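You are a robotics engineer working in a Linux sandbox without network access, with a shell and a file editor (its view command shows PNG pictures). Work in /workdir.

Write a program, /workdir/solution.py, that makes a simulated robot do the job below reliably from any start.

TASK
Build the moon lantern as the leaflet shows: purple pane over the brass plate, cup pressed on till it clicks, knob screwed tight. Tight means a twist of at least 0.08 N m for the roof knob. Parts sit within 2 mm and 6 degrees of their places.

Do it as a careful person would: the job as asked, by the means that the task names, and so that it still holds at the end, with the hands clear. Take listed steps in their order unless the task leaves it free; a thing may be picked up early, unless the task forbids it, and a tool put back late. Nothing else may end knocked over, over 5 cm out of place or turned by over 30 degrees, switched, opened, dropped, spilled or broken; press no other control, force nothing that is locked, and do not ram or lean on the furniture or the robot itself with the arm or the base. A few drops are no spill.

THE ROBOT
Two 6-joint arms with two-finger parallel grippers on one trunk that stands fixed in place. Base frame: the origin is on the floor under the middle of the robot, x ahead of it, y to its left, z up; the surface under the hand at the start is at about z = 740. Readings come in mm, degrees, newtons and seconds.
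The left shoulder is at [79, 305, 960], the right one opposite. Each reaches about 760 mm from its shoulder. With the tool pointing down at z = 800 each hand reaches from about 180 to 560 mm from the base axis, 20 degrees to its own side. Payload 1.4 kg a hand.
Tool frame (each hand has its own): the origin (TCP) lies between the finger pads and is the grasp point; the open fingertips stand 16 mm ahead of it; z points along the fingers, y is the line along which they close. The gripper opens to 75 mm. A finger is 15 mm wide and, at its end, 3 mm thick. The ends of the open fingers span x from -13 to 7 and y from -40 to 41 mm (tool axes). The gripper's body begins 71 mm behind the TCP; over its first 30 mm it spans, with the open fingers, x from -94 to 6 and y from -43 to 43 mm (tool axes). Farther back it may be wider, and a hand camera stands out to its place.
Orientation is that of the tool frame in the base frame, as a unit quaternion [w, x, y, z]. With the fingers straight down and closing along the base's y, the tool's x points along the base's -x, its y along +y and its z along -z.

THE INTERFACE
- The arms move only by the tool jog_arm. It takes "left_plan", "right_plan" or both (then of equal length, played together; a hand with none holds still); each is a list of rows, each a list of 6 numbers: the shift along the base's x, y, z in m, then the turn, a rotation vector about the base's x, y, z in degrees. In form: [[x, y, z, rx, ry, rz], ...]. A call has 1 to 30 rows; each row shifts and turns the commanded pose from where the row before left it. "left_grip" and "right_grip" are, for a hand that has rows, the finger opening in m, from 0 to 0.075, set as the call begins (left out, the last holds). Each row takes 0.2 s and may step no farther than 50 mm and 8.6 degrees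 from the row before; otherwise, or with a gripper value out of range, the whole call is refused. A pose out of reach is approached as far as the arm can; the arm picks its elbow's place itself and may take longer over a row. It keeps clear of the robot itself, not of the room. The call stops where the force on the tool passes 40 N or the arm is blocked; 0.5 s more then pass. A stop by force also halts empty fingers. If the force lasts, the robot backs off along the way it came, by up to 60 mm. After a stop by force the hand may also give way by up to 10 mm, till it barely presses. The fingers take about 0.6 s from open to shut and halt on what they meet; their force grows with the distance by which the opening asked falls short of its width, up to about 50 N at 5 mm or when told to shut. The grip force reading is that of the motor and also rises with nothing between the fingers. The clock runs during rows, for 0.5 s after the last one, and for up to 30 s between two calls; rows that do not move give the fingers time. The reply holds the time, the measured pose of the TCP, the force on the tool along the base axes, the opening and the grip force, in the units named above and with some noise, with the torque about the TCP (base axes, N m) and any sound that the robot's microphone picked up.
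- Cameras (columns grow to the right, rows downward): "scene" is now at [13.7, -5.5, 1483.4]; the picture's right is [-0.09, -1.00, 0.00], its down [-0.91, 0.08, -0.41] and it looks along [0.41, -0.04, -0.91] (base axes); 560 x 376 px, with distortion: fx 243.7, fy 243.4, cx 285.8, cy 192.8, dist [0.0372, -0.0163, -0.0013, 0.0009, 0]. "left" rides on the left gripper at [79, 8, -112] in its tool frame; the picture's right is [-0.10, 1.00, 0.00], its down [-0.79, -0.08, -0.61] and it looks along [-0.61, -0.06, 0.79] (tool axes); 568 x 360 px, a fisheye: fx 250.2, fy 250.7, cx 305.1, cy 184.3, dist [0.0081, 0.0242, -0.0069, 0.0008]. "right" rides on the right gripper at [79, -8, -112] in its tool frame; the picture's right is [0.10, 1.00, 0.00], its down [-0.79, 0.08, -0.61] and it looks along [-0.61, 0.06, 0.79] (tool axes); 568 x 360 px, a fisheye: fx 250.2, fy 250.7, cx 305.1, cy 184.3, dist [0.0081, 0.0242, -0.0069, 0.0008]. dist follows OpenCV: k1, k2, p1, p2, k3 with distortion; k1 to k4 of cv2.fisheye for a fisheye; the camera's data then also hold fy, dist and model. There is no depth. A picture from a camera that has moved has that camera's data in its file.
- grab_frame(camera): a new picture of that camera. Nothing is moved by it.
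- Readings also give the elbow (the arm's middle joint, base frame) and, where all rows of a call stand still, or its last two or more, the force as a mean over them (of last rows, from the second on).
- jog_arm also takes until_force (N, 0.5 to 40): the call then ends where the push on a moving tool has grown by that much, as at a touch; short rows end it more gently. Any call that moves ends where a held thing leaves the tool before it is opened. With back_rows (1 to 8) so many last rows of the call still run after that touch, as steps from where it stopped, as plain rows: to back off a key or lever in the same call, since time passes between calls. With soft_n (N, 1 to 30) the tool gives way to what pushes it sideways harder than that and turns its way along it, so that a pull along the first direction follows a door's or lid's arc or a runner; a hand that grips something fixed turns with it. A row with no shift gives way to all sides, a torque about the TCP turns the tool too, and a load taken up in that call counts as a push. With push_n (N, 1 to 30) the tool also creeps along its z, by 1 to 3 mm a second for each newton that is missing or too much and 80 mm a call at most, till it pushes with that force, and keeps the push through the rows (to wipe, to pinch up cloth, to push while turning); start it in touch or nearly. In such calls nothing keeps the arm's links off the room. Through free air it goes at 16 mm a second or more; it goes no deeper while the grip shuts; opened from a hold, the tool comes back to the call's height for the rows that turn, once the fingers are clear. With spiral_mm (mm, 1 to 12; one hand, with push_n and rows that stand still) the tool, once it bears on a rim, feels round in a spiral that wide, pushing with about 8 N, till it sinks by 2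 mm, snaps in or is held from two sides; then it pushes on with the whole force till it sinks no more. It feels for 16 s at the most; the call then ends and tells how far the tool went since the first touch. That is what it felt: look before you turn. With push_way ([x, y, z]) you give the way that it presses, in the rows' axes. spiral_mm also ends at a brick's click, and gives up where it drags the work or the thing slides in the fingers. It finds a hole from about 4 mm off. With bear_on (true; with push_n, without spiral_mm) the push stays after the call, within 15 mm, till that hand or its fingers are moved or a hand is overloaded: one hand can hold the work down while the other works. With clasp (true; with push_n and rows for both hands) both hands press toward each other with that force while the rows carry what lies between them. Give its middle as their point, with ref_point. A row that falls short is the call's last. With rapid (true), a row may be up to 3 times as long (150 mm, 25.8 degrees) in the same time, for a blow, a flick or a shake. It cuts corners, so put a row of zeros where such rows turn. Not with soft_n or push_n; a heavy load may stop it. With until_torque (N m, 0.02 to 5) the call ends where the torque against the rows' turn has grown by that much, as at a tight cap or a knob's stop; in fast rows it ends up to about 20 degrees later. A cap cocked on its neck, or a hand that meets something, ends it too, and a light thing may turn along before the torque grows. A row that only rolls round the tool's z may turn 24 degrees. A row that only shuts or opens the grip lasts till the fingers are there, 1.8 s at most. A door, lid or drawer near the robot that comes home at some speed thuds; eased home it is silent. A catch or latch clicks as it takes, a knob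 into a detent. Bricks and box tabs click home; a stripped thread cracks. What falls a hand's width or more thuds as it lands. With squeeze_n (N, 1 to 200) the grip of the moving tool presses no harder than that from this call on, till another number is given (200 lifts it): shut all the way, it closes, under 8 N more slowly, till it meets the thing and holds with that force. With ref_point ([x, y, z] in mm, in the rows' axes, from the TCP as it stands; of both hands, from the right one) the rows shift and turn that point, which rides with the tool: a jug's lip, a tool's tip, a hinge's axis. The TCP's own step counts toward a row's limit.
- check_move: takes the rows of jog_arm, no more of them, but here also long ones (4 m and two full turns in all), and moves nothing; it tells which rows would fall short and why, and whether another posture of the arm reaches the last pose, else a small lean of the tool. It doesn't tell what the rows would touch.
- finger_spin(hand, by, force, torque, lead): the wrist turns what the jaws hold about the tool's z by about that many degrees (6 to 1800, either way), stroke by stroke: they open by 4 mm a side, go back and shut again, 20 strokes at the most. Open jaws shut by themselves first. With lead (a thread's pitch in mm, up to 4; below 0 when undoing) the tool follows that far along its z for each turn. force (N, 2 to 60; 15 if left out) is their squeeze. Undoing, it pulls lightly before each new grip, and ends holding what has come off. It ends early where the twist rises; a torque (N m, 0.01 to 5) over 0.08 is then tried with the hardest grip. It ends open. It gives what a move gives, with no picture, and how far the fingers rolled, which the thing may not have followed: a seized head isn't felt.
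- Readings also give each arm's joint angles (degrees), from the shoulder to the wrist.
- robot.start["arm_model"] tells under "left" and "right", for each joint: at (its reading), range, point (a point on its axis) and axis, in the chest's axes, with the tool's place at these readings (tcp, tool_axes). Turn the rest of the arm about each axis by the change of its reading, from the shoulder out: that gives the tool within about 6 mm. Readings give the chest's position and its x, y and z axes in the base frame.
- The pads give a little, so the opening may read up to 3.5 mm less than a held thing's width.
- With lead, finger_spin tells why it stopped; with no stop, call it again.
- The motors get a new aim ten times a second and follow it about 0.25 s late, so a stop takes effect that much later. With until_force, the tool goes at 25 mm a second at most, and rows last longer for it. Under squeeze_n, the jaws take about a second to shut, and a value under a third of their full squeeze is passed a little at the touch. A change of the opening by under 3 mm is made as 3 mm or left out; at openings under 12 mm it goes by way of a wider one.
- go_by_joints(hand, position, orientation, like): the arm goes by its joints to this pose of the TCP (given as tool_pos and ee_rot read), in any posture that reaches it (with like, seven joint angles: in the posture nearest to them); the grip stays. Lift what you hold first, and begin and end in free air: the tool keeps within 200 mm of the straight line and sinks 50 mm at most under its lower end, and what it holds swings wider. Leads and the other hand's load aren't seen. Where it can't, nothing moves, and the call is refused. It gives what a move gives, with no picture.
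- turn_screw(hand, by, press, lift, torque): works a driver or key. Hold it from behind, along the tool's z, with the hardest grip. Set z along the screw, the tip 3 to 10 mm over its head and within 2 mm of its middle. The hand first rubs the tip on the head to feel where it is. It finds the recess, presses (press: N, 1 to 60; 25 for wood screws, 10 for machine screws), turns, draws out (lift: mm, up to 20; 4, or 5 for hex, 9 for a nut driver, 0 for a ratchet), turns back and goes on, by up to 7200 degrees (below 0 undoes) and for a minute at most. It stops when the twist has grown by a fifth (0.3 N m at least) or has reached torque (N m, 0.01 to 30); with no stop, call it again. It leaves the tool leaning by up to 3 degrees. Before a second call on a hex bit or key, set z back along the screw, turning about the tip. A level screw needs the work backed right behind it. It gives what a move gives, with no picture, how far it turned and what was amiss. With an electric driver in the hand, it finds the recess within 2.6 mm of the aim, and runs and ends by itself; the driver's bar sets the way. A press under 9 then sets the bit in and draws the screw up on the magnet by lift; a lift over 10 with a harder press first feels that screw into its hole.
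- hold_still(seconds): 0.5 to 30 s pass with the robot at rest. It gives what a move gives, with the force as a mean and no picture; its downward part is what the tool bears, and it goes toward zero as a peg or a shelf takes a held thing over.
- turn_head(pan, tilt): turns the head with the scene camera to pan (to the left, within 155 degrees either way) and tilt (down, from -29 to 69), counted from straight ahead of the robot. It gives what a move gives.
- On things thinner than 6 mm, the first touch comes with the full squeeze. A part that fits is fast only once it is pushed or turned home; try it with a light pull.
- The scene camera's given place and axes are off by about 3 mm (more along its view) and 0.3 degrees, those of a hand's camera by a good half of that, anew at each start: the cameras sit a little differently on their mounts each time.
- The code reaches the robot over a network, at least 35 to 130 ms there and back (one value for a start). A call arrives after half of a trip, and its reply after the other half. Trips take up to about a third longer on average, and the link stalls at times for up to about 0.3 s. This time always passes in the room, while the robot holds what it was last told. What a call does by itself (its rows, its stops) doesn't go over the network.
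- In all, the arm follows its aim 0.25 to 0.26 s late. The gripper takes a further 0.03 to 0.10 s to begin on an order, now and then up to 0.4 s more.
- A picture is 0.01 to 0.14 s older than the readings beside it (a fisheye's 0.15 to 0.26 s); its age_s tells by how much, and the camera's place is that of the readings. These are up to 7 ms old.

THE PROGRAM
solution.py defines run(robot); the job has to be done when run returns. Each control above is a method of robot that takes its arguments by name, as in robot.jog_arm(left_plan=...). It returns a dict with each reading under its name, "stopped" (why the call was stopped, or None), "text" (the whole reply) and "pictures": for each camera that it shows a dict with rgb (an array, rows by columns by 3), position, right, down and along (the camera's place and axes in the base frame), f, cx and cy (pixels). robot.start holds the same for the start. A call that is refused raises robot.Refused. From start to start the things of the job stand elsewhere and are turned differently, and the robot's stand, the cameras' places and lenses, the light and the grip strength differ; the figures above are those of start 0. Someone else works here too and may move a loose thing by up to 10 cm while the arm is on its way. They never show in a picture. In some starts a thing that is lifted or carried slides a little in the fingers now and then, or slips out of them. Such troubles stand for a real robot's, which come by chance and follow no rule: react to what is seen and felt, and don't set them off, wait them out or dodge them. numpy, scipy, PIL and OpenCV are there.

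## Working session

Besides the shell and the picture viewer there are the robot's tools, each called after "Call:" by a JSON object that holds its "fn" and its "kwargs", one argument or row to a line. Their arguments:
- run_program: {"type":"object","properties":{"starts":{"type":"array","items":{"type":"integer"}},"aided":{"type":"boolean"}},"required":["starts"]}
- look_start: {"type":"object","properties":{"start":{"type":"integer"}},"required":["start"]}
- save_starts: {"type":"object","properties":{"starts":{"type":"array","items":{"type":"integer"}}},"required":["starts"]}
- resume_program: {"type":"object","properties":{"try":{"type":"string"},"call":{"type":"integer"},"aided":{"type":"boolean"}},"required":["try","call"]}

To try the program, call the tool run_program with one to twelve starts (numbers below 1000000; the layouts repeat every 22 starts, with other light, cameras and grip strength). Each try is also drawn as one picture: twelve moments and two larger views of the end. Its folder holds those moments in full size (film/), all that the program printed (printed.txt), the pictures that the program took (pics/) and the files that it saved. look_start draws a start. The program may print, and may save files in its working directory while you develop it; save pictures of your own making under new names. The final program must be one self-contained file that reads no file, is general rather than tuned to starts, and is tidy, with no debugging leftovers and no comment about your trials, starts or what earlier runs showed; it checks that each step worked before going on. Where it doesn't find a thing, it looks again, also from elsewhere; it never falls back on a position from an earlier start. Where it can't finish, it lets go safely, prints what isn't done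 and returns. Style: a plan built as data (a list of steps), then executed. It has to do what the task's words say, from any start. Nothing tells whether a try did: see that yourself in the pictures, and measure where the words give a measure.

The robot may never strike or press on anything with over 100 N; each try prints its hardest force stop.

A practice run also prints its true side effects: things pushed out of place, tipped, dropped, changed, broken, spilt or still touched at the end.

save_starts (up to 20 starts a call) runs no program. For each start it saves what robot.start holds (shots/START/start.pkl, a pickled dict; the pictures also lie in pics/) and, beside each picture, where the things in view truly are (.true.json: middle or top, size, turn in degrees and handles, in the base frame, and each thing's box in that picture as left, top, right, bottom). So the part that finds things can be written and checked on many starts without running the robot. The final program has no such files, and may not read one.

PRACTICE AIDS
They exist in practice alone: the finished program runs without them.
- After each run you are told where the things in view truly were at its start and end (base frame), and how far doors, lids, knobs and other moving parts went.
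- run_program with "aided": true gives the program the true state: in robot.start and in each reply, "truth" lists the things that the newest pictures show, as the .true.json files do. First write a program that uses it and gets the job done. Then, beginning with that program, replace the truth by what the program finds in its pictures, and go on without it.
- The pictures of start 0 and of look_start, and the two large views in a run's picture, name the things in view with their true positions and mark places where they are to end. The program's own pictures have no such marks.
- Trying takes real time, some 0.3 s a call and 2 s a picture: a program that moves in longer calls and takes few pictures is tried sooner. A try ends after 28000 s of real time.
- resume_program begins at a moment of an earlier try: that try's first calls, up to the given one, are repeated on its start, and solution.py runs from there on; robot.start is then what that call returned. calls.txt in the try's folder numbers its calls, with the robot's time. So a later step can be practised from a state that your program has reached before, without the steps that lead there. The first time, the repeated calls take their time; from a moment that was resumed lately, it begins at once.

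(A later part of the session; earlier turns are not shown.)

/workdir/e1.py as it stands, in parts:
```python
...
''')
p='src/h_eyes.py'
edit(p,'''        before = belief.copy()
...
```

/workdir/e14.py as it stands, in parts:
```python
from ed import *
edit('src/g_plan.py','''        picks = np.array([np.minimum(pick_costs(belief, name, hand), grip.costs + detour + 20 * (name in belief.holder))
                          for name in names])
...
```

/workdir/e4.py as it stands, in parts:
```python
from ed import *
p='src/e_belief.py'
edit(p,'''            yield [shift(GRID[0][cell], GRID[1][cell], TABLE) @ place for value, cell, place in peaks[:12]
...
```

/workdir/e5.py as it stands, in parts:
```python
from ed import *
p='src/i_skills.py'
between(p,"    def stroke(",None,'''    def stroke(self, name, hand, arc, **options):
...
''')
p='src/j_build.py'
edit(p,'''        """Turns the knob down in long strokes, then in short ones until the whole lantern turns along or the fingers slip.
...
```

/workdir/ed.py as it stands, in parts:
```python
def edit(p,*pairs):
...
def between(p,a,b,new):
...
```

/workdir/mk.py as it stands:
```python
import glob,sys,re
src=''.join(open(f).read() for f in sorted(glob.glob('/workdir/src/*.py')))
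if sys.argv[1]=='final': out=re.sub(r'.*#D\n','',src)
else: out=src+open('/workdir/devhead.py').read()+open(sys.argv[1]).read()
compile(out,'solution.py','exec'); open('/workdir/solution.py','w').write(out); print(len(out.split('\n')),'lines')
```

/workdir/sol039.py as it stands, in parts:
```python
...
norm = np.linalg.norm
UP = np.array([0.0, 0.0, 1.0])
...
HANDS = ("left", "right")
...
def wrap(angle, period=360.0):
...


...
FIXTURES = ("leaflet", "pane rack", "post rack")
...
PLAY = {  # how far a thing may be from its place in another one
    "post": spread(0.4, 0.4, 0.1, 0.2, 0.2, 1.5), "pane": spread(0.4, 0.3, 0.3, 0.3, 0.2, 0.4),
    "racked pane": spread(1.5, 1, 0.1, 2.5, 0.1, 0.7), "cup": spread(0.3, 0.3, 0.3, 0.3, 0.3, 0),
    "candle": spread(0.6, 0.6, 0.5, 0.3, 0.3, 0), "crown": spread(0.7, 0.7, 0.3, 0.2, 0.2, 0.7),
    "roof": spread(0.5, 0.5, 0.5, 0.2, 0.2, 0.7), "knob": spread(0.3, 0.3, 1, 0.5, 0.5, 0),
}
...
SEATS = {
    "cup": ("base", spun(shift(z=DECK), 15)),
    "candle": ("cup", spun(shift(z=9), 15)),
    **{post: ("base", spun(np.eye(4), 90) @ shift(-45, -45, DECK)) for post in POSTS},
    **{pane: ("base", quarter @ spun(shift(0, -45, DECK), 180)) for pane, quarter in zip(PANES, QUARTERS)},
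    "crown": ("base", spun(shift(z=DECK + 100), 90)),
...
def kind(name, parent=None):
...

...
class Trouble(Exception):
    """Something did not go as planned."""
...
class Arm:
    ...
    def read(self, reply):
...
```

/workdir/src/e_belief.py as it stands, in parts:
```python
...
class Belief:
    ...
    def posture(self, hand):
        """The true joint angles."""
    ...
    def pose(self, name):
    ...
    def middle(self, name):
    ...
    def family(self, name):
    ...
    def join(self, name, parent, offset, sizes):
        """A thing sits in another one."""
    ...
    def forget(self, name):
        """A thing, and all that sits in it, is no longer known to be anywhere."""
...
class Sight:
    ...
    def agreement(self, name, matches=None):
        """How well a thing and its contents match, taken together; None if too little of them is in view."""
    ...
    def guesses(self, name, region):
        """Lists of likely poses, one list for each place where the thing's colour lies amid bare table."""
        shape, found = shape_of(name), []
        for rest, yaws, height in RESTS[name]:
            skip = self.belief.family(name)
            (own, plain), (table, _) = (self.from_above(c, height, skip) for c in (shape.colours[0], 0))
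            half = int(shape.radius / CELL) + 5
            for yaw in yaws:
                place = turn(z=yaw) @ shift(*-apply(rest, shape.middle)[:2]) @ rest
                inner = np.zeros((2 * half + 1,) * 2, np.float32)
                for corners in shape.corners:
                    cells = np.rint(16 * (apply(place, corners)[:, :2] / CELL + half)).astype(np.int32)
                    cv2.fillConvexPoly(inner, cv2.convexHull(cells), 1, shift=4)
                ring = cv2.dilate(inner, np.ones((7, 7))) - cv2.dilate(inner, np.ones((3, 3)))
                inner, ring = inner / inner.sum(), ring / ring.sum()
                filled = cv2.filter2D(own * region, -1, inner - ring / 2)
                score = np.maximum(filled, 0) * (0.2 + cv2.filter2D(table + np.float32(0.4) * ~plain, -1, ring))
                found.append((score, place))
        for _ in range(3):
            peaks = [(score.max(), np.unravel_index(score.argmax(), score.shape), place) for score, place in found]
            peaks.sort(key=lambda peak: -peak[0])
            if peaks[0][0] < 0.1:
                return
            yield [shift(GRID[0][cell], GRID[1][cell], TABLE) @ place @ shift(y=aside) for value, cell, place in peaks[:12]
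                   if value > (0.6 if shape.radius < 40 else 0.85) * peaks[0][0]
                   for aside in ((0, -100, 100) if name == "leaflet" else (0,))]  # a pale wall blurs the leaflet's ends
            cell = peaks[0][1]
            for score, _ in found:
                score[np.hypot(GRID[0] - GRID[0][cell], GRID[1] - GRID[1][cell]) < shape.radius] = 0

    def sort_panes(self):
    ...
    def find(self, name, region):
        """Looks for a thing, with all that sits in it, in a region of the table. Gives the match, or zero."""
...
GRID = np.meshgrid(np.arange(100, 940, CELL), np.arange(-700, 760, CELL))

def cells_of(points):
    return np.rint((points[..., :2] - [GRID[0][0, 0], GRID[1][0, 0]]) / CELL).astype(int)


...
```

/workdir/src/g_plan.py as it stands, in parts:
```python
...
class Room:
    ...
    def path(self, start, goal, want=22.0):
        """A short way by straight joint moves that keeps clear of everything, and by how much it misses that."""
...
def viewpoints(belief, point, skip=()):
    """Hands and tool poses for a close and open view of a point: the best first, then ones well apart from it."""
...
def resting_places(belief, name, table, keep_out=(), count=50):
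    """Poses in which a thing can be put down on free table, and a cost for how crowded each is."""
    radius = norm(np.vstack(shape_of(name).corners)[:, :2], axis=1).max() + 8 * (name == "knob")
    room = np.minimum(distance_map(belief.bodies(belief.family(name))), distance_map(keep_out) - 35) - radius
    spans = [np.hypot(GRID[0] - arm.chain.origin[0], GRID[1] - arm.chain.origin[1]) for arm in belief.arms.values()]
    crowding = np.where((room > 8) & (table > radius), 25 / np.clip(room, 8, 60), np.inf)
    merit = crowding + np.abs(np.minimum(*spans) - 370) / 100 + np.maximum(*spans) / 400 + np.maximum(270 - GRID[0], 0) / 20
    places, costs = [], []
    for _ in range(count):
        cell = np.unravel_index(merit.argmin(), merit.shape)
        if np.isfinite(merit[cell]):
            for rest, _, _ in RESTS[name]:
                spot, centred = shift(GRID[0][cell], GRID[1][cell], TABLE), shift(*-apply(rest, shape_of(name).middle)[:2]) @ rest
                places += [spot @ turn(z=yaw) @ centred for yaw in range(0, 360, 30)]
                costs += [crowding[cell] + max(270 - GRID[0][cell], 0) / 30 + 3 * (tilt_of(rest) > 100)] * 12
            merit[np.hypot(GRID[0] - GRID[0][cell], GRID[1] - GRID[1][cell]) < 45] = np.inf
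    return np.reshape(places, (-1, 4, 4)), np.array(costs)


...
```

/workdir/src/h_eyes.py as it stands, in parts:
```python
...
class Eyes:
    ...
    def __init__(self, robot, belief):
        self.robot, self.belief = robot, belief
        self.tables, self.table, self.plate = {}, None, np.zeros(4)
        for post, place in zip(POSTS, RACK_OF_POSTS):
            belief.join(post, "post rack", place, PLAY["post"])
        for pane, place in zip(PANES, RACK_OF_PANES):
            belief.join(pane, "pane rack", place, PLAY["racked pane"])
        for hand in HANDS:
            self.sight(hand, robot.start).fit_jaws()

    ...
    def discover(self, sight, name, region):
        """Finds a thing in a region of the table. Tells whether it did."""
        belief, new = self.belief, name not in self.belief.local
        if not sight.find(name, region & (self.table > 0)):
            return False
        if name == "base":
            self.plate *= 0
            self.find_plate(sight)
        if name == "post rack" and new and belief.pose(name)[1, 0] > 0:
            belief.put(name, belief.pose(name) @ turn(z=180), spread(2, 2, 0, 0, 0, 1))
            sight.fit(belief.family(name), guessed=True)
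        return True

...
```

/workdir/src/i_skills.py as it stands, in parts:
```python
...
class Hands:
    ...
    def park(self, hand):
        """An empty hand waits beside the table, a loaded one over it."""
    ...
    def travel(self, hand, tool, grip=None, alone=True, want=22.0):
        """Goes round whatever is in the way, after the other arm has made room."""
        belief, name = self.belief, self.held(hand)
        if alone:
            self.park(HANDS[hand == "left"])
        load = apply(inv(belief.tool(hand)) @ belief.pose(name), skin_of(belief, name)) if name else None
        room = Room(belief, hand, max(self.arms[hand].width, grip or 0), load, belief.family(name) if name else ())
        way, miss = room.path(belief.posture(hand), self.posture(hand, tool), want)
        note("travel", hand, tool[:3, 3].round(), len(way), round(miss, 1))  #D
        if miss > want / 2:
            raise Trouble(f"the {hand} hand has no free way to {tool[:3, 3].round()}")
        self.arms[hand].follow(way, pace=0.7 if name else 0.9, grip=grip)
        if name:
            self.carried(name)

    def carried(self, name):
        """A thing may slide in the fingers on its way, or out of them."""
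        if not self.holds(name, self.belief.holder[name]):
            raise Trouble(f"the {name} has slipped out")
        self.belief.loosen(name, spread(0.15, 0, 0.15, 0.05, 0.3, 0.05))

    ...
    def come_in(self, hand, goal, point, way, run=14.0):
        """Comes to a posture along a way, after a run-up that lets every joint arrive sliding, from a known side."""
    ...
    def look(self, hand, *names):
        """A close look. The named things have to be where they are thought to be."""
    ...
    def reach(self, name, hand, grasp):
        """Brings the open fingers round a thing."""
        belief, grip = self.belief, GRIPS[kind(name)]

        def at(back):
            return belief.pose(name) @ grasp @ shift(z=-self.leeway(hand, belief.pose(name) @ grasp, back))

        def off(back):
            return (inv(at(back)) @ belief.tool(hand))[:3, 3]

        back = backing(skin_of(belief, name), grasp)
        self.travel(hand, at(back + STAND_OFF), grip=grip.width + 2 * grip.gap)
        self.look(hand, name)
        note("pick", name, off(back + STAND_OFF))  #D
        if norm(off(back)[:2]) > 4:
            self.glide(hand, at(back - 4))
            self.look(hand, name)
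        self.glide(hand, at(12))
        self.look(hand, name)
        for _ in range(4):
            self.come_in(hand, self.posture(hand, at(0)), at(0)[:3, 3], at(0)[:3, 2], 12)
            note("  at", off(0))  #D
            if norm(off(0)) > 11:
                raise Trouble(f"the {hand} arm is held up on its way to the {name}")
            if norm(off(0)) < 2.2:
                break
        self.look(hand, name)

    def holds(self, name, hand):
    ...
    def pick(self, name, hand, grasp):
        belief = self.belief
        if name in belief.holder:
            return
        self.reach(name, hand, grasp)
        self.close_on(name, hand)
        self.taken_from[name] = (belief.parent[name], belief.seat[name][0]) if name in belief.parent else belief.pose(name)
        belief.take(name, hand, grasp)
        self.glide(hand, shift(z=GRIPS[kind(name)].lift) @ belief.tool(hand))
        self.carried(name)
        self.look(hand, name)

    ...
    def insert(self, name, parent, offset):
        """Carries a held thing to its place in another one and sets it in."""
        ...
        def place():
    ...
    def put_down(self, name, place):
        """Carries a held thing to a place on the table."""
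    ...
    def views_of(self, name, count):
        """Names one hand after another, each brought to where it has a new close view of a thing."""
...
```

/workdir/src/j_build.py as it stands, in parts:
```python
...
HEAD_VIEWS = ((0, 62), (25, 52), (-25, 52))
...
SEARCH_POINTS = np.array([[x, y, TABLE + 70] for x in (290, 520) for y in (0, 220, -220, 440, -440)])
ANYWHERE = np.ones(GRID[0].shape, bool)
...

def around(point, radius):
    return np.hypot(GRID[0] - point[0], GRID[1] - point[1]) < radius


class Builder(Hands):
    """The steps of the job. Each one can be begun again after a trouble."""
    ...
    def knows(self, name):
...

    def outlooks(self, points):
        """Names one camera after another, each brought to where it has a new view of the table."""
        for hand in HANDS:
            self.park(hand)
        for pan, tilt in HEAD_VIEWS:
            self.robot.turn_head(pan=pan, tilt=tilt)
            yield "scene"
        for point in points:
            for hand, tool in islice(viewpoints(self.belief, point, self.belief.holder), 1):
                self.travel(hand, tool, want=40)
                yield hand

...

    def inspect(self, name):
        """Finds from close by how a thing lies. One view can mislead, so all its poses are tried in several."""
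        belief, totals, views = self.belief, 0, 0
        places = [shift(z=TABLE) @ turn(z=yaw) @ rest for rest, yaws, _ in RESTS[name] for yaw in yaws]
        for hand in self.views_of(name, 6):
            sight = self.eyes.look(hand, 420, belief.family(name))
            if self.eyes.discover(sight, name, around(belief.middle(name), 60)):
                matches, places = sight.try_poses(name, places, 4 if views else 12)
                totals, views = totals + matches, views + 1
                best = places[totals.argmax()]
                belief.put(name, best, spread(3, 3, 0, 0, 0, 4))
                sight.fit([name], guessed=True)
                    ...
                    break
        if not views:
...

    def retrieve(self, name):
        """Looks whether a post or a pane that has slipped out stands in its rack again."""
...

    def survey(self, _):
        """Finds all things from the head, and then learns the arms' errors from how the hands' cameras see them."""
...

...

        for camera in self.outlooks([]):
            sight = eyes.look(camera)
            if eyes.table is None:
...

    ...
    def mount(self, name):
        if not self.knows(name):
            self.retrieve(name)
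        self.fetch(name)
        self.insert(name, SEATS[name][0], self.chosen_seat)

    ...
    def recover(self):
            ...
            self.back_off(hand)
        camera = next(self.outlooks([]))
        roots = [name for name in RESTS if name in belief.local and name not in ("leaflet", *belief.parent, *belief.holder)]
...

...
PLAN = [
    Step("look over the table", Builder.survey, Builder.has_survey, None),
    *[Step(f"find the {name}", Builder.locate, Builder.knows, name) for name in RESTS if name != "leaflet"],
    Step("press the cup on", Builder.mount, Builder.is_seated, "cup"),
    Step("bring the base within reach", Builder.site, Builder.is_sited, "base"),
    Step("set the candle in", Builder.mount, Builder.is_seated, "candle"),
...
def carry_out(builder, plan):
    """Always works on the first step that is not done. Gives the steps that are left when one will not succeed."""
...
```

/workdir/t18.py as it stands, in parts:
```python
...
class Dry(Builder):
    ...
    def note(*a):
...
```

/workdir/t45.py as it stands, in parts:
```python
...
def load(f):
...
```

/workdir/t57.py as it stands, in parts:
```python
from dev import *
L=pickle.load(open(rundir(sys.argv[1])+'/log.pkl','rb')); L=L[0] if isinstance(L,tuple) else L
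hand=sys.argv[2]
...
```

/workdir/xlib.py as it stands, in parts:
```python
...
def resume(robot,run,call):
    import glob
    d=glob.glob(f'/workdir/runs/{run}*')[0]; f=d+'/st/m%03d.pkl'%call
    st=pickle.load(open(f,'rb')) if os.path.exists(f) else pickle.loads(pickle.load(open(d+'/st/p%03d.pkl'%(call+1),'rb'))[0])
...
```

```bash
cd /workdir && grep -H -B3 "cannot reach" runs/03[5-9]*/notes.txt | cut -c1-170; python - <<'E'
import sys; sys.path.insert(0,'/workdir')
from ed import *
edit('src/i_skills.py',
'''        for _ in range(4):
            self.come_in(hand, self.posture(hand, at(0)), at(0)[:3, 3], at(0)[:3, 2], 12)
            note("  at", off(0))  #D
            if norm(off(0)) > 11:
                raise Trouble(f"the {hand} arm is held up on its way to the {name}")
            if norm(off(0)) < 2.2:
                break
        self.look(hand, name)
''','''        strays = 0
        for tolerance in (2.2, 2.2, 2.5, 3.5, 6):
            self.come_in(hand, self.posture(hand, at(0)), at(0)[:3, 3], at(0)[:3, 2], 12)
            note("  at", off(0))  #D
            strays += norm(off(0)) > 11
            if norm(off(0)) < tolerance:
                return self.look(hand, name)
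            if strays > 1:
                break
        raise Trouble(f"the {hand} arm is held up on its way to the {name}")
''',
'''        self.taken_from[name] = (belief.parent[name], belief.seat[name][0]) if name in belief.parent else belief.pose(name)
''','''        loose = name not in belief.parent
        self.taken_from[name] = belief.pose(name) if loose else (belief.parent[name], belief.seat[name][0])
''',
'''        self.carried(name)
        self.look(hand, name)

    def slide(''','''        self.carried(name)
        self.look(hand, name)
        if loose and (belief.tool(hand) - belief.pose(name) @ grasp)[2, 3] > 8:
            self.put_down(name, self.taken_from[name])
            raise Trouble(f"the {name} has slid too far in the fingers to be carried")

    def slide(''')
edit('src/h_eyes.py',
'''        self.tables, self.table, self.plate = {}, None, np.zeros(4)
''','''        self.tables, self.table, self.plate = {}, None, np.zeros(4)
        self.in_reach = np.logical_or(*[around(arm.chain.origin, 750) for arm in belief.arms.values()])
''',
'''        if not sight.find(name, region & (self.table > 0)):''','''        if not sight.find(name, region & (self.table > 0) & (self.in_reach | (name in FIXTURES))):''')
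edit('src/j_build.py',
'''

def around(point, radius):
    return np.hypot(GRID[0] - point[0], GRID[1] - point[1]) < radius
''','')
edit('src/e_belief.py','''def cells_of(points):''','''def around(point, radius):
    return np.hypot(GRID[0] - point[0], GRID[1] - point[1]) < radius


def cells_of(points):''',
'''            cell = peaks[0][1]
            for score, _ in found:
                score[np.hypot(GRID[0] - GRID[0][cell], GRID[1] - GRID[1][cell]) < shape.radius] = 0
''','''            for score, _ in found:
                score[around([axis[peaks[0][1]] for axis in GRID], shape.radius)] = 0
''')
edit('src/g_plan.py','''            merit[np.hypot(GRID[0] - GRID[0][cell], GRID[1] - GRID[1][cell]) < 45] = np.inf''','''            merit[around([axis[cell] for axis in GRID], 45)] = np.inf''')
between('src/j_build.py','    def outlooks(self','    def inspect(self','''    def head_views(self):
        """Names the head's camera again and again, each time turned to another part of the table."""
        for hand in HANDS:
            self.park(hand)
        for pan, tilt in HEAD_VIEWS:
            self.robot.turn_head(pan=pan, tilt=tilt)
            yield "scene"

    def hand_views(self, points):
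        """Names one hand after another, each brought to where it looks at one of the points."""
        for point in points:
            for hand, tool in islice(viewpoints(self.belief, point, self.belief.holder), 1):
                self.travel(hand, tool, want=40)
                yield hand

    def locate(self, name):
        """Finds a thing anew: anywhere on the table, or, if it has slipped out, perhaps about its place in the lantern."""
        belief, (parent, offsets) = self.belief, SEATS.get(name, (None, None))
        last = [belief.middle(name) + 70 * UP] if self.knows(name) else []

        def shown_by(camera):
            return self.eyes.discover(self.eyes.look(camera, skip=belief.family(name)), name, ANYWHERE)

        if any(map(shown_by, self.head_views())):
            note("LOCATED", name, belief.middle(name))  #D
            return
        if name in self.taken_from and not last and self.knows(parent) and self.has_landed(name, parent, offsets[0]):
            note("LOCATED in place", name, belief.middle(name))  #D
            self.askew.add(name)
        elif not any(map(shown_by, self.hand_views([*last, *SEARCH_POINTS]))):
            raise Trouble(f"the {name} is nowhere to be seen")

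''')
between('src/j_build.py','    def retrieve(self','    def survey(self','''    def has_landed(self, name, parent, offset):
        """Looks whether a thing that has slipped out sits in this place."""
        self.belief.join(name, parent, offset, PLAY[kind(name, parent)])
        if not any((self.eyes.look(hand, 420, doubted=[name]).agreement(name) or 0) > 0.6 for hand in self.views_of(name, 2)):
            self.belief.forget(name)
        return self.knows(name)

''')
edit('src/j_build.py','''        for camera in self.outlooks([]):
            sight = eyes.look(camera)''','''        for camera in self.head_views():
            sight = eyes.look(camera)''',
'''        camera = next(self.outlooks([]))''','''        camera = next(self.head_views())''',
'''        if not self.knows(name):
            self.retrieve(name)
''','''        if not self.knows(name) and not self.has_landed(name, *self.taken_from[name]):
            raise Trouble(f"the {name} is lost")
''')
E
grep -n "outlooks\|retrieve" src/*.py t18.py x8.py; cat xlib.py; cat t18.py | head -60
```

```text
runs/035_start78/notes.txt-[81] travel right [130.0,-560.0,1000.0] 1 0
runs/035_start78/notes.txt-[82] travel left [644.0,113.0,813.0] 2 0
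runs/035_start78/notes.txt-[85] pick candle [-0.4,-0.1,-54.4]
runs/035_start78/notes.txt:[85] TROUBLE the left hand cannot reach [680. 123. 776.] 
--
runs/037_start107/notes.txt-[434]      dip [[0.7,1.0]] [4.3]
runs/037_start107/notes.txt-[435]      dip [[2.6,0.3]] [4.0]
runs/037_start107/notes.txt-[435]    BLOCKED 0.0 0.0 base(330,-71,754/-90/0) crow(331,-74,868/0/0) roof(331,-74,899/-180/0) knob(333,-74,945/131/130)
runs/037_start107/notes.txt:[436] TROUBLE the left hand cannot reach [325. -62. 947.] 
import traceback
def run(robot):
    try: main(Rec(robot))
    except Exception: note(traceback.format_exc()); print(traceback.format_exc()[-600:])
    finally: pickle.dump(LOG,open('log.pkl','wb')); pickle.dump(SHORT,open('short.pkl','wb'))
def survey(h):
    for hand in HANDS: h.park(hand)
    h.robot.turn_head(pan=0,tilt=62); s=h.eyes.sight('scene'); h.eyes.map_table(s)
    for n in RESTS: h.eyes.discover(s,n)
    for hand,side in zip(HANDS,(1,-1)):
        for tool in (shift(330,side*380,970)@turn(z=side*15)@turn(y=175),shift(360,side*110,960)@turn(z=-side*25)@turn(y=168)):
            h.travel(hand,tool,want=40); h.eyes.look(hand)
    mark('survey')
def fetch(h,name,parent,offsets,hands=HANDS):
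    b=h.belief; g=GRIPS[kind(name)]; offsets=np.array(offsets)
    cost,hand,grasp,k=best_transfer(b,name,b.pose(parent)@offsets,g.entry,hands=hands); note('plan',name,cost,hand,k,'lean',180-tilt_of(grasp),grasp[:3,3])
    h.pick(name,hand,grasp); h.lift(name,g.lift); off=offsets[k]
    h.travel(hand,h.tool_for(name,shift(z=g.entry+22)@b.pose(parent)@off)); h.look(hand); note('  hover',h.miss(name,b.pose(parent)@off))
    return hand,off
def down(h,name,parent,off,heights,**kw):
    b=h.belief; hand=b.holder[name]; a=h.arms[hand]
    for z in heights:
        h.glide(hand,h.tool_for(name,shift(z=z)@b.pose(parent)@off),free=False,**kw); pre=h.miss(name,b.pose(parent)@off)
        b.loosen(name,spread(.5,0,.5,.3,.7,.3)); b.loosen(b.root(parent),spread(1,1,0,0,0,.5)); h.look(hand)
        note('  down',z,pre,h.miss(name,b.pose(parent)@off),'lag',np.degrees(a.aim-a.q),'F',np.array(a.reply[hand+'_contact_force']))
SPIN=[turn(z=a) for a in ROUND]
def stat(h,name,P,tag):
    b=h.belief; hand=b.holder[name]; a=h.arms[hand]; note('  '+tag,h.miss(name,P),'lag',np.degrees(a.aim-a.q),'F',np.array(a.reply[hand+'_contact_force']))
def relook(h,name,parent):
    b=h.belief; b.arm_touched(b.holder[name]); b.loosen(name,spread(.3,0,.3,.3,.5,.3)); b.loosen(b.root(parent),spread(1,1,0,0,0,.5)); h.look(b.holder[name])
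def put_in(h,name,parent,off,within,forces,tries=4,bias=np.eye(4)):
    b=h.belief; hand=b.holder[name]; a=h.arms[hand]; g=GRIPS[kind(name)]; P=lambda:b.pose(parent)@off; M=lambda:shift(z=g.entry)@P()
    for t in range(tries):
        h.line_up(name,lambda:M()@bias,within); c=h.crossing(name,M())[0]; d=h.dip(name,M(),6); stat(h,name,M(),'DIP %s -> %.1f'%(c.round(1).tolist(),d))
        if d>3: break
        relook(h,name,parent); stat(h,name,M(),'seen')
    else: raise Trouble('no entry')
    z=g.entry-6
    while z>4:
        z=max(z-25,0); h.glide(hand,h.tool_for(name,shift(z=z)@P()),free=False,pace=.12); stat(h,name,P(),'down %d'%z)
    for f in forces:
        r=a.press(f,P()[:3,3]); stat(h,name,P(),'press %d'%f)
        if 'snap' in r['text']: break
    relook(h,name,parent); stat(h,name,P(),'seen')
    h.let_go(name,parent,off); note('  after',untwist(inv(P())@b.pose(name))*[1,1,1,57,57,57]); mark(name+' done')
def truth(h,*words):
    t=h.robot.grab_frame(camera='scene').get('truth',[]); note('TRUTH',[(x['name'],x['centre'],x['yaw'],x['tilt']) for x in t if any(w in x['name'] for w in words)])

def resume(robot,run,call):
    import glob
    d=glob.glob(f'/workdir/runs/{run}*')[0]; f=d+'/st/m%03d.pkl'%call
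    st=pickle.load(open(f,'rb')) if os.path.exists(f) else pickle.loads(pickle.load(open(d+'/st/p%03d.pkl'%(call+1),'rb'))[0])
    h=CUR[0]=revive(globals().get('Builder',Hands),robot,st); CALLS[0]=call
    for a in h.arms.values(): a.reply=robot.start; a.__dict__.pop('lag',0); a.__dict__.setdefault('friction',np.ones(6))
    b=h.belief
    if 'seat' not in b.__dict__: b.seat={n:(inv(b.pose(p))@b.pose(n),PLAY[kind(n)]) for n,p in b.parent.items()}
    return h,h.belief
def tr(reply,*names):
    return ' '.join('%s/%d/%d'%(','.join('%d'%v for v in t['centre']),t['yaw'],t['tilt']) for t in reply.get('truth',[]) if any(n in t['name'] for n in names) and t['centre'][1]>-200)
def do(h,name,parent,offsets,hands=HANDS):
    b=h.belief; g=GRIPS[kind(name)]; offsets=np.array(offsets)
    cost,hand,grasp,k=best_transfer(b,name,b.pose(parent)@offsets); note('PLAN',name,cost,hand,k)
    note('lean',180-tilt_of(grasp),grasp[:3,3])
    h.pick(name,hand,grasp); h.lift(name,g.lift); mark('lifted'); h.insert(name,parent,offsets[k]); mark(name+' done'); return k
# offline dry run of the planning side: skills are replaced by belief updates
from lay import *
import dev
class Dry(Builder):
    def pick(s,name,hand,grasp): s.belief.parent.pop(name,None); s.last=(hand,grasp)
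    def put_down(s,name,place): s.belief.put(name,place,spread(1,1,0,0,0,1))
    def insert(s,name,parent,off): s.belief.join(name,parent,off,PLAY[kind(name)])
    def slide(s,rack,place):
        r=best_handle(s.belief,rack,place); dev.note('slide',r.cost,r.hand,r.goal); s.belief.put(rack,place,spread(1,1,0,0,0,1))
    def inspect(s,name): pass
    def recover(s): raise SystemExit
dev.mark=lambda t:0
dev.truths=lambda *a:''
for k in map(int,sys.argv[1:]) if sys.argv[1:] else range(22):
    h,b=layout(k,Dry); h.robot.Refused=Trouble; out=[]; t=time.time()
    def note(*a):
        a=[np.round(x).astype(int).tolist() if isinstance(x,np.ndarray) else round(float(x),1) if isinstance(x,float) else x for x in a]
        out.append('%s:%s%s'%(a[1][:2],a[2],(a[3] or '-')[0]) if a[0]=='PLAN' else '<'+' '.join(map(str,a)).replace(', ',',')+'>')
    dev.note=note
    try: carry_out(h,PLAN[1:-2])
    except SystemExit: out.append('FAILED')
    print(k,'%.0fs'%(time.time()-t),' '.join(out),flush=True)
```

```bash
cd /workdir && cat > x9.py <<'E'
exec(open('/workdir/xlib.py').read())
def main(robot):
    h,b=resume(robot,'039_start114',425)
    h.eyes.in_reach=np.logical_or(*[around(arm.chain.origin, 750) for arm in b.arms.values()])
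    undone=carry_out(h,PLAN); print('undone',len(undone))
E
python mk.py x9.py
```

```text
2539 lines
```

Call:
{"fn": "resume_program", "kwargs": {
  "try": "039_start114",
  "call": 425,
  "aided": true
}}

```text
start 114: the program ran to its end; ended at 1561 s after 234 calls; force stops 0; side effects: none; picture: runs/040_start114/film.png
truly, at the start (base frame, mm): lantern base middle [438.0, -22.0, 754.0], turned 171.0 degrees; battery candle middle [456.0, 436.0, 771.0], turned -174.0 degrees; grooved post middle [561.0, 261.0, 809.0], turned -90.0 degrees; grooved post middle [561.0, 201.0, 809.0], turned 0.0 degrees; grooved post middle [561.0, 141.0, 809.0], turned -90.0 degrees; grooved post middle [561.0, 81.0, 809.0], turned 0.0 degrees; lantern pane middle [528.0, -384.0, 797.0], turned -65.0 degrees; lantern pane middle [427.0, -431.0, 797.0], turned -65.0 degrees; lantern pane middle [579.0, -361.0, 797.0], turned -65.0 degrees; lantern pane middle [478.0, -408.0, 797.0], turned -65.0 degrees; lantern crown middle [399.0, 214.0, 746.0], turned -172.0 degrees; lantern roof middle [357.0, -221.0, 773.0], turned 101.0 degrees; candle cup middle [558.0, -97.0, 750.0], turned -15.0 degrees; roof knob middle [395.0, 367.0, 754.0], turned -95.0 degrees; pane holder middle [505.0, -395.0, 752.0], turned -65.0 degrees; post holder middle [561.0, 171.0, 750.0], turned -90.0 degrees
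truly, at the end (base frame, mm): lantern base middle [376.0, -33.0, 754.0], turned 159.0 degrees; grooved post middle [434.0, -7.0, 811.0], turned 159.0 degrees; grooved post middle [350.0, 25.0, 811.0], turned -111.0 degrees; grooved post middle [318.0, -59.0, 811.0], turned -21.0 degrees; lantern pane middle [392.0, 9.0, 811.0], turned -21.0 degrees; lantern pane middle [334.0, -17.0, 811.0], turned 69.0 degrees; lantern crown middle [376.0, -33.0, 868.0], turned 159.0 degrees; lantern roof middle [376.0, -33.0, 899.0], turned 68.0 degrees; roof knob middle [376.0, -33.0, 940.0], turned -40.0 degrees
Trying to put the knob on: the knob is not where it was.
undone 0
```

```bash
cd /workdir && grep -v "line\|dip" runs/040_start114/notes.txt | cut -c1-190 | head -70
```

```text
[427]      low: crown 0.44(1.0)
[431]      low: crown 0.43(1.0)
[431] travel right [361.0,-48.0,976.0] 1 0
[433] LOCATED in place roof [375.8,-33.8,899.0]
[433] ==== MARK find the roof cpu 3
[433] PLAN roof 2.25 right 20.0
[433] travel right [360.0,-36.0,964.0] 1 0
[435] pick roof [0.4,-4.0,3.6]
[440]   at [-1.0,-0.8,-0.4]
[442]   width 27.6
[444] travel right [377.0,-34.0,949.0] 1 0
[453]      SAG roof 3.0
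[458]    press 4 [-1.0,-1.6,0.8,-0.9,1.4,0.2] base(375,-34,754/-174/0) pane(371,11,811/6/0) pane(330,-38,811/96/0) pane(380,-78,811/6/0) pane(420,-29,811/96/0) crow(375,-34,868/-174/0) roof(
[459]    press 4 [-0.7,-1.3,0.6,-0.8,1.4,0.2] base(375,-34,754/-174/0) pane(371,11,811/6/0) pane(330,-38,811/96/0) pane(380,-78,811/6/0) pane(420,-29,811/96/0) crow(375,-34,868/-174/0) roof(
[463]    confirm roof 0.92
[463]    error [0.2,-0.1,0.1,-0.0,0.1,-0.1]
[463]    after base(375,-34,754/-174/0) pane(371,11,811/6/0) pane(330,-38,811/96/0) pane(380,-78,811/6/0) pane(420,-29,811/96/0) crow(375,-34,868/-174/0) roof(375,-34,899/96/0)
[463] ==== MARK put the roof on cpu 6
[463] travel right [130.0,-560.0,1000.0] 2 0
[464] travel left [396.0,378.0,834.0] 1 0
[466] inspected knob [-0.1,-1.0,-0.0] 0.01 knob(395,367,754/-95/90)
[466] travel left [396.0,378.0,834.0] 1 0
[468] inspected knob [-0.1,-1.0,0.0] 0.15 knob(395,367,754/-95/90)
[468] travel left [396.0,378.0,834.0] 1 0
[470] inspected knob [-0.1,-1.0,0.0] 0.26 knob(395,367,754/-95/90)
[470] PLAN knob 2.92 left 60.0
[470] travel left [394.0,348.0,797.0] 1 0
[472]      low: knob 0.11(1.0)
[472] TROUBLE the knob is not where it was 
[473] travel left [130.0,560.0,1000.0] 1 0
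[476]      low: knob 0.10(1.0)
[476] RECOVER {'pane rack': 0.84, 'post rack': 0.89, 'base': 0.77, 'knob': 0.1} knob
[478] LOCATED knob [338.7,452.2,752.5]
[478] ==== MARK put the knob on cpu 13
[478] travel left [339.0,452.0,832.0] 1 0
[480] inspected knob [0.9,-0.4,0.0] 0.03 knob(339,450,754/65/90)
[480] travel left [339.0,452.0,832.0] 1 0
[482] inspected knob [0.9,-0.4,0.0] 0.22 knob(339,450,754/65/90)
[482] travel left [339.0,452.0,832.0] 1 0
[484] inspected knob [0.9,-0.4,0.0] 0.29 knob(339,450,754/65/90)
[484] PLAN knob 2.81 left 60.0
[484] travel left [358.0,441.0,797.0] 1 0
[486] pick knob [-4.3,-0.5,-1.1]
[491]   at [0.5,1.1,0.5]
[493]   width 26.5
[495] travel left [373.0,-29.0,967.0] 2 0
[509]    press 2 [0.7,-1.0,-0.6,-0.4,1.0,-0.3] base(375,-34,754/-174/0) pane(371,11,811/6/0) pane(330,-38,811/96/0) crow(375,-34,868/-174/0) roof(376,-34,899/96/0) knob(376,-34,946/-12/0)
[513]    confirm knob 0.87
[513]    error [-0.0,-0.1,0.2,-0.0,-0.2,-0.0]
[513]    after base(375,-34,754/-174/0) pane(371,11,811/6/0) pane(330,-38,811/96/0) crow(375,-34,868/-174/0) roof(376,-34,899/96/0) knob(376,-34,946/-12/0)
[513] ==== MARK put the knob on cpu 22
[513] ARC 3.5 right 15
[513] travel left [130.0,560.0,1000.0] 2 0
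[514] travel right [381.0,-44.0,982.0] 1 0
[516] pick knob [-2.6,-1.0,-0.4]
[519]   at [0.2,0.2,-1.4]
[521]   width 27.0
[526]   stroke 15 0.05 0.34 - 6.13 base(375,-34,754/-174/0) crow(375,-33,868/-174/0) roof(376,-33,899/95/0) knob(376,-33,945/-151/0)
[529]   width 26.7
[534]   stroke 15 0.02 -0.26 - 5.35 base(375,-33,754/-174/0) crow(376,-33,868/-174/0) roof(376,-32,900/95/1) knob(377,-31,946/70/1)
[537]   width 26.7
[542]   stroke 15 0.05 0.24 - 4.91 base(375,-33,754/-174/0) crow(376,-32,868/-175/0) roof(376,-32,899/95/0) knob(376,-32,945/-69/1)
[545]   width 27.0
[550]   stroke 15 0.02 0.12 - 4.57 base(375,-33,754/-174/0) crow(375,-33,868/-175/0) roof(375,-32,899/95/0) knob(376,-32,944/152/0)
[553]   width 26.5
[558]   stroke 15 0.04 0.08 - 4.14 base(375,-33,754/-174/0) crow(375,-33,868/-175/0) roof(375,-32,899/95/1) knob(376,-32,944/13/1)
[561]   width 26.8
[566]   stroke 15 0.04 0.07 - 3.72 base(375,-33,754/-174/0) crow(375,-33,868/-175/0) roof(376,-32,899/95/1) knob(376,-32,944/-127/1)
[569]   width 27.0
[574]   stroke 15 -0.01 -0.04 - 3.31 base(375,-33,754/-174/0) crow(375,-33,868/-175/0) roof(375,-32,899/95/0) knob(376,-32,943/95/0)
```

```bash
cd /workdir && cat > t58.py <<'E'
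from dev import *
out=[]
for d in sorted(glob.glob('runs/03[3-9]_*')):
    try: L=pickle.load(open(d+'/log.pkl','rb'))
    except Exception: continue
    first,last={}, {}
    for c,n,kw,r in L:
        for t in r.get('truth',[]):
            if 'holder' in t['name']: first.setdefault(t['name'],t); last[t['name']]=t
    for n in first:
        a,b=first[n],last[n]; dist=norm(np.subtract(a['centre'],b['centre'])); ang=wrap(b['yaw']-a['yaw'])
        if dist>8 or abs(ang)>5: out.append('%s %s %d %d'%(d[5:].replace('_start','/'),n[:4],dist,ang))
print('; '.join(out))
E
python t58.py; grep -h "slid \[" runs/03[3-9]*/notes.txt | sed 's/.*slid //' | tr '\n' ' '
```

```text
033/49 pane 10 -22; 033/49 post 36 -15; 033/56 pane 14 22; 033/60 post 28 5; 035/71 pane 11 -21; 035/71 post 32 -14; 035/73 pane 27 -23; 035/78 pane 14 21; 035/78 post 36 -3; 035/82 post 17 -5; 035/93 pane 13 -23; 035/93 post 39 -16; 037/100 pane 14 22; 037/104 post 31 5; 037/78 pane 14 22; 039/115 pane 14 -24; 039/115 post 32 -14; 039/117 pane 25 -20; 039/126 post 33 -3
[-1.8,1.6,-0.0,0.0,-0.0,-2.3] [3.7,-7.7,0.2,0.0,-0.1,1.5] [2.0,-4.7,0.3,-0.1,-0.1,-1.1] [-5.6,8.6,-0.1,-0.1,-0.0,4.4] [-2.6,6.2,-0.0,0.0,-0.0,-1.8] [3.1,-6.3,0.1,-0.0,-0.1,2.4] [4.7,-6.6,0.1,0.0,-0.0,-1.1] [-2.4,4.7,-0.0,-0.0,-0.0,8.8] [1.1,-6.3,0.2,-0.1,-0.1,-2.6] [-4.6,-4.6,0.0,-0.0,-0.0,6.9] [-1.1,-1.2,-0.1,-0.0,-0.0,-3.7] [2.0,-6.6,0.0,-0.0,-0.0,0.7] [1.1,-4.1,0.2,-0.1,-0.1,-0.8] [-3.5,7.4,-0.1,-0.1,-0.0,4.5] [0.7,-5.9,0.2,-0.0,-0.1,-1.4] [-2.6,5.4,-0.0,-0.0,-0.0,-1.5] [2.4,-4.8,0.1,0.0,-0.1,-0.1] [8.2,-9.3,0.0,-0.0,0.0,1.9] [0.4,7.9,-0.1,-0.0,-0.0,8.3] 
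```

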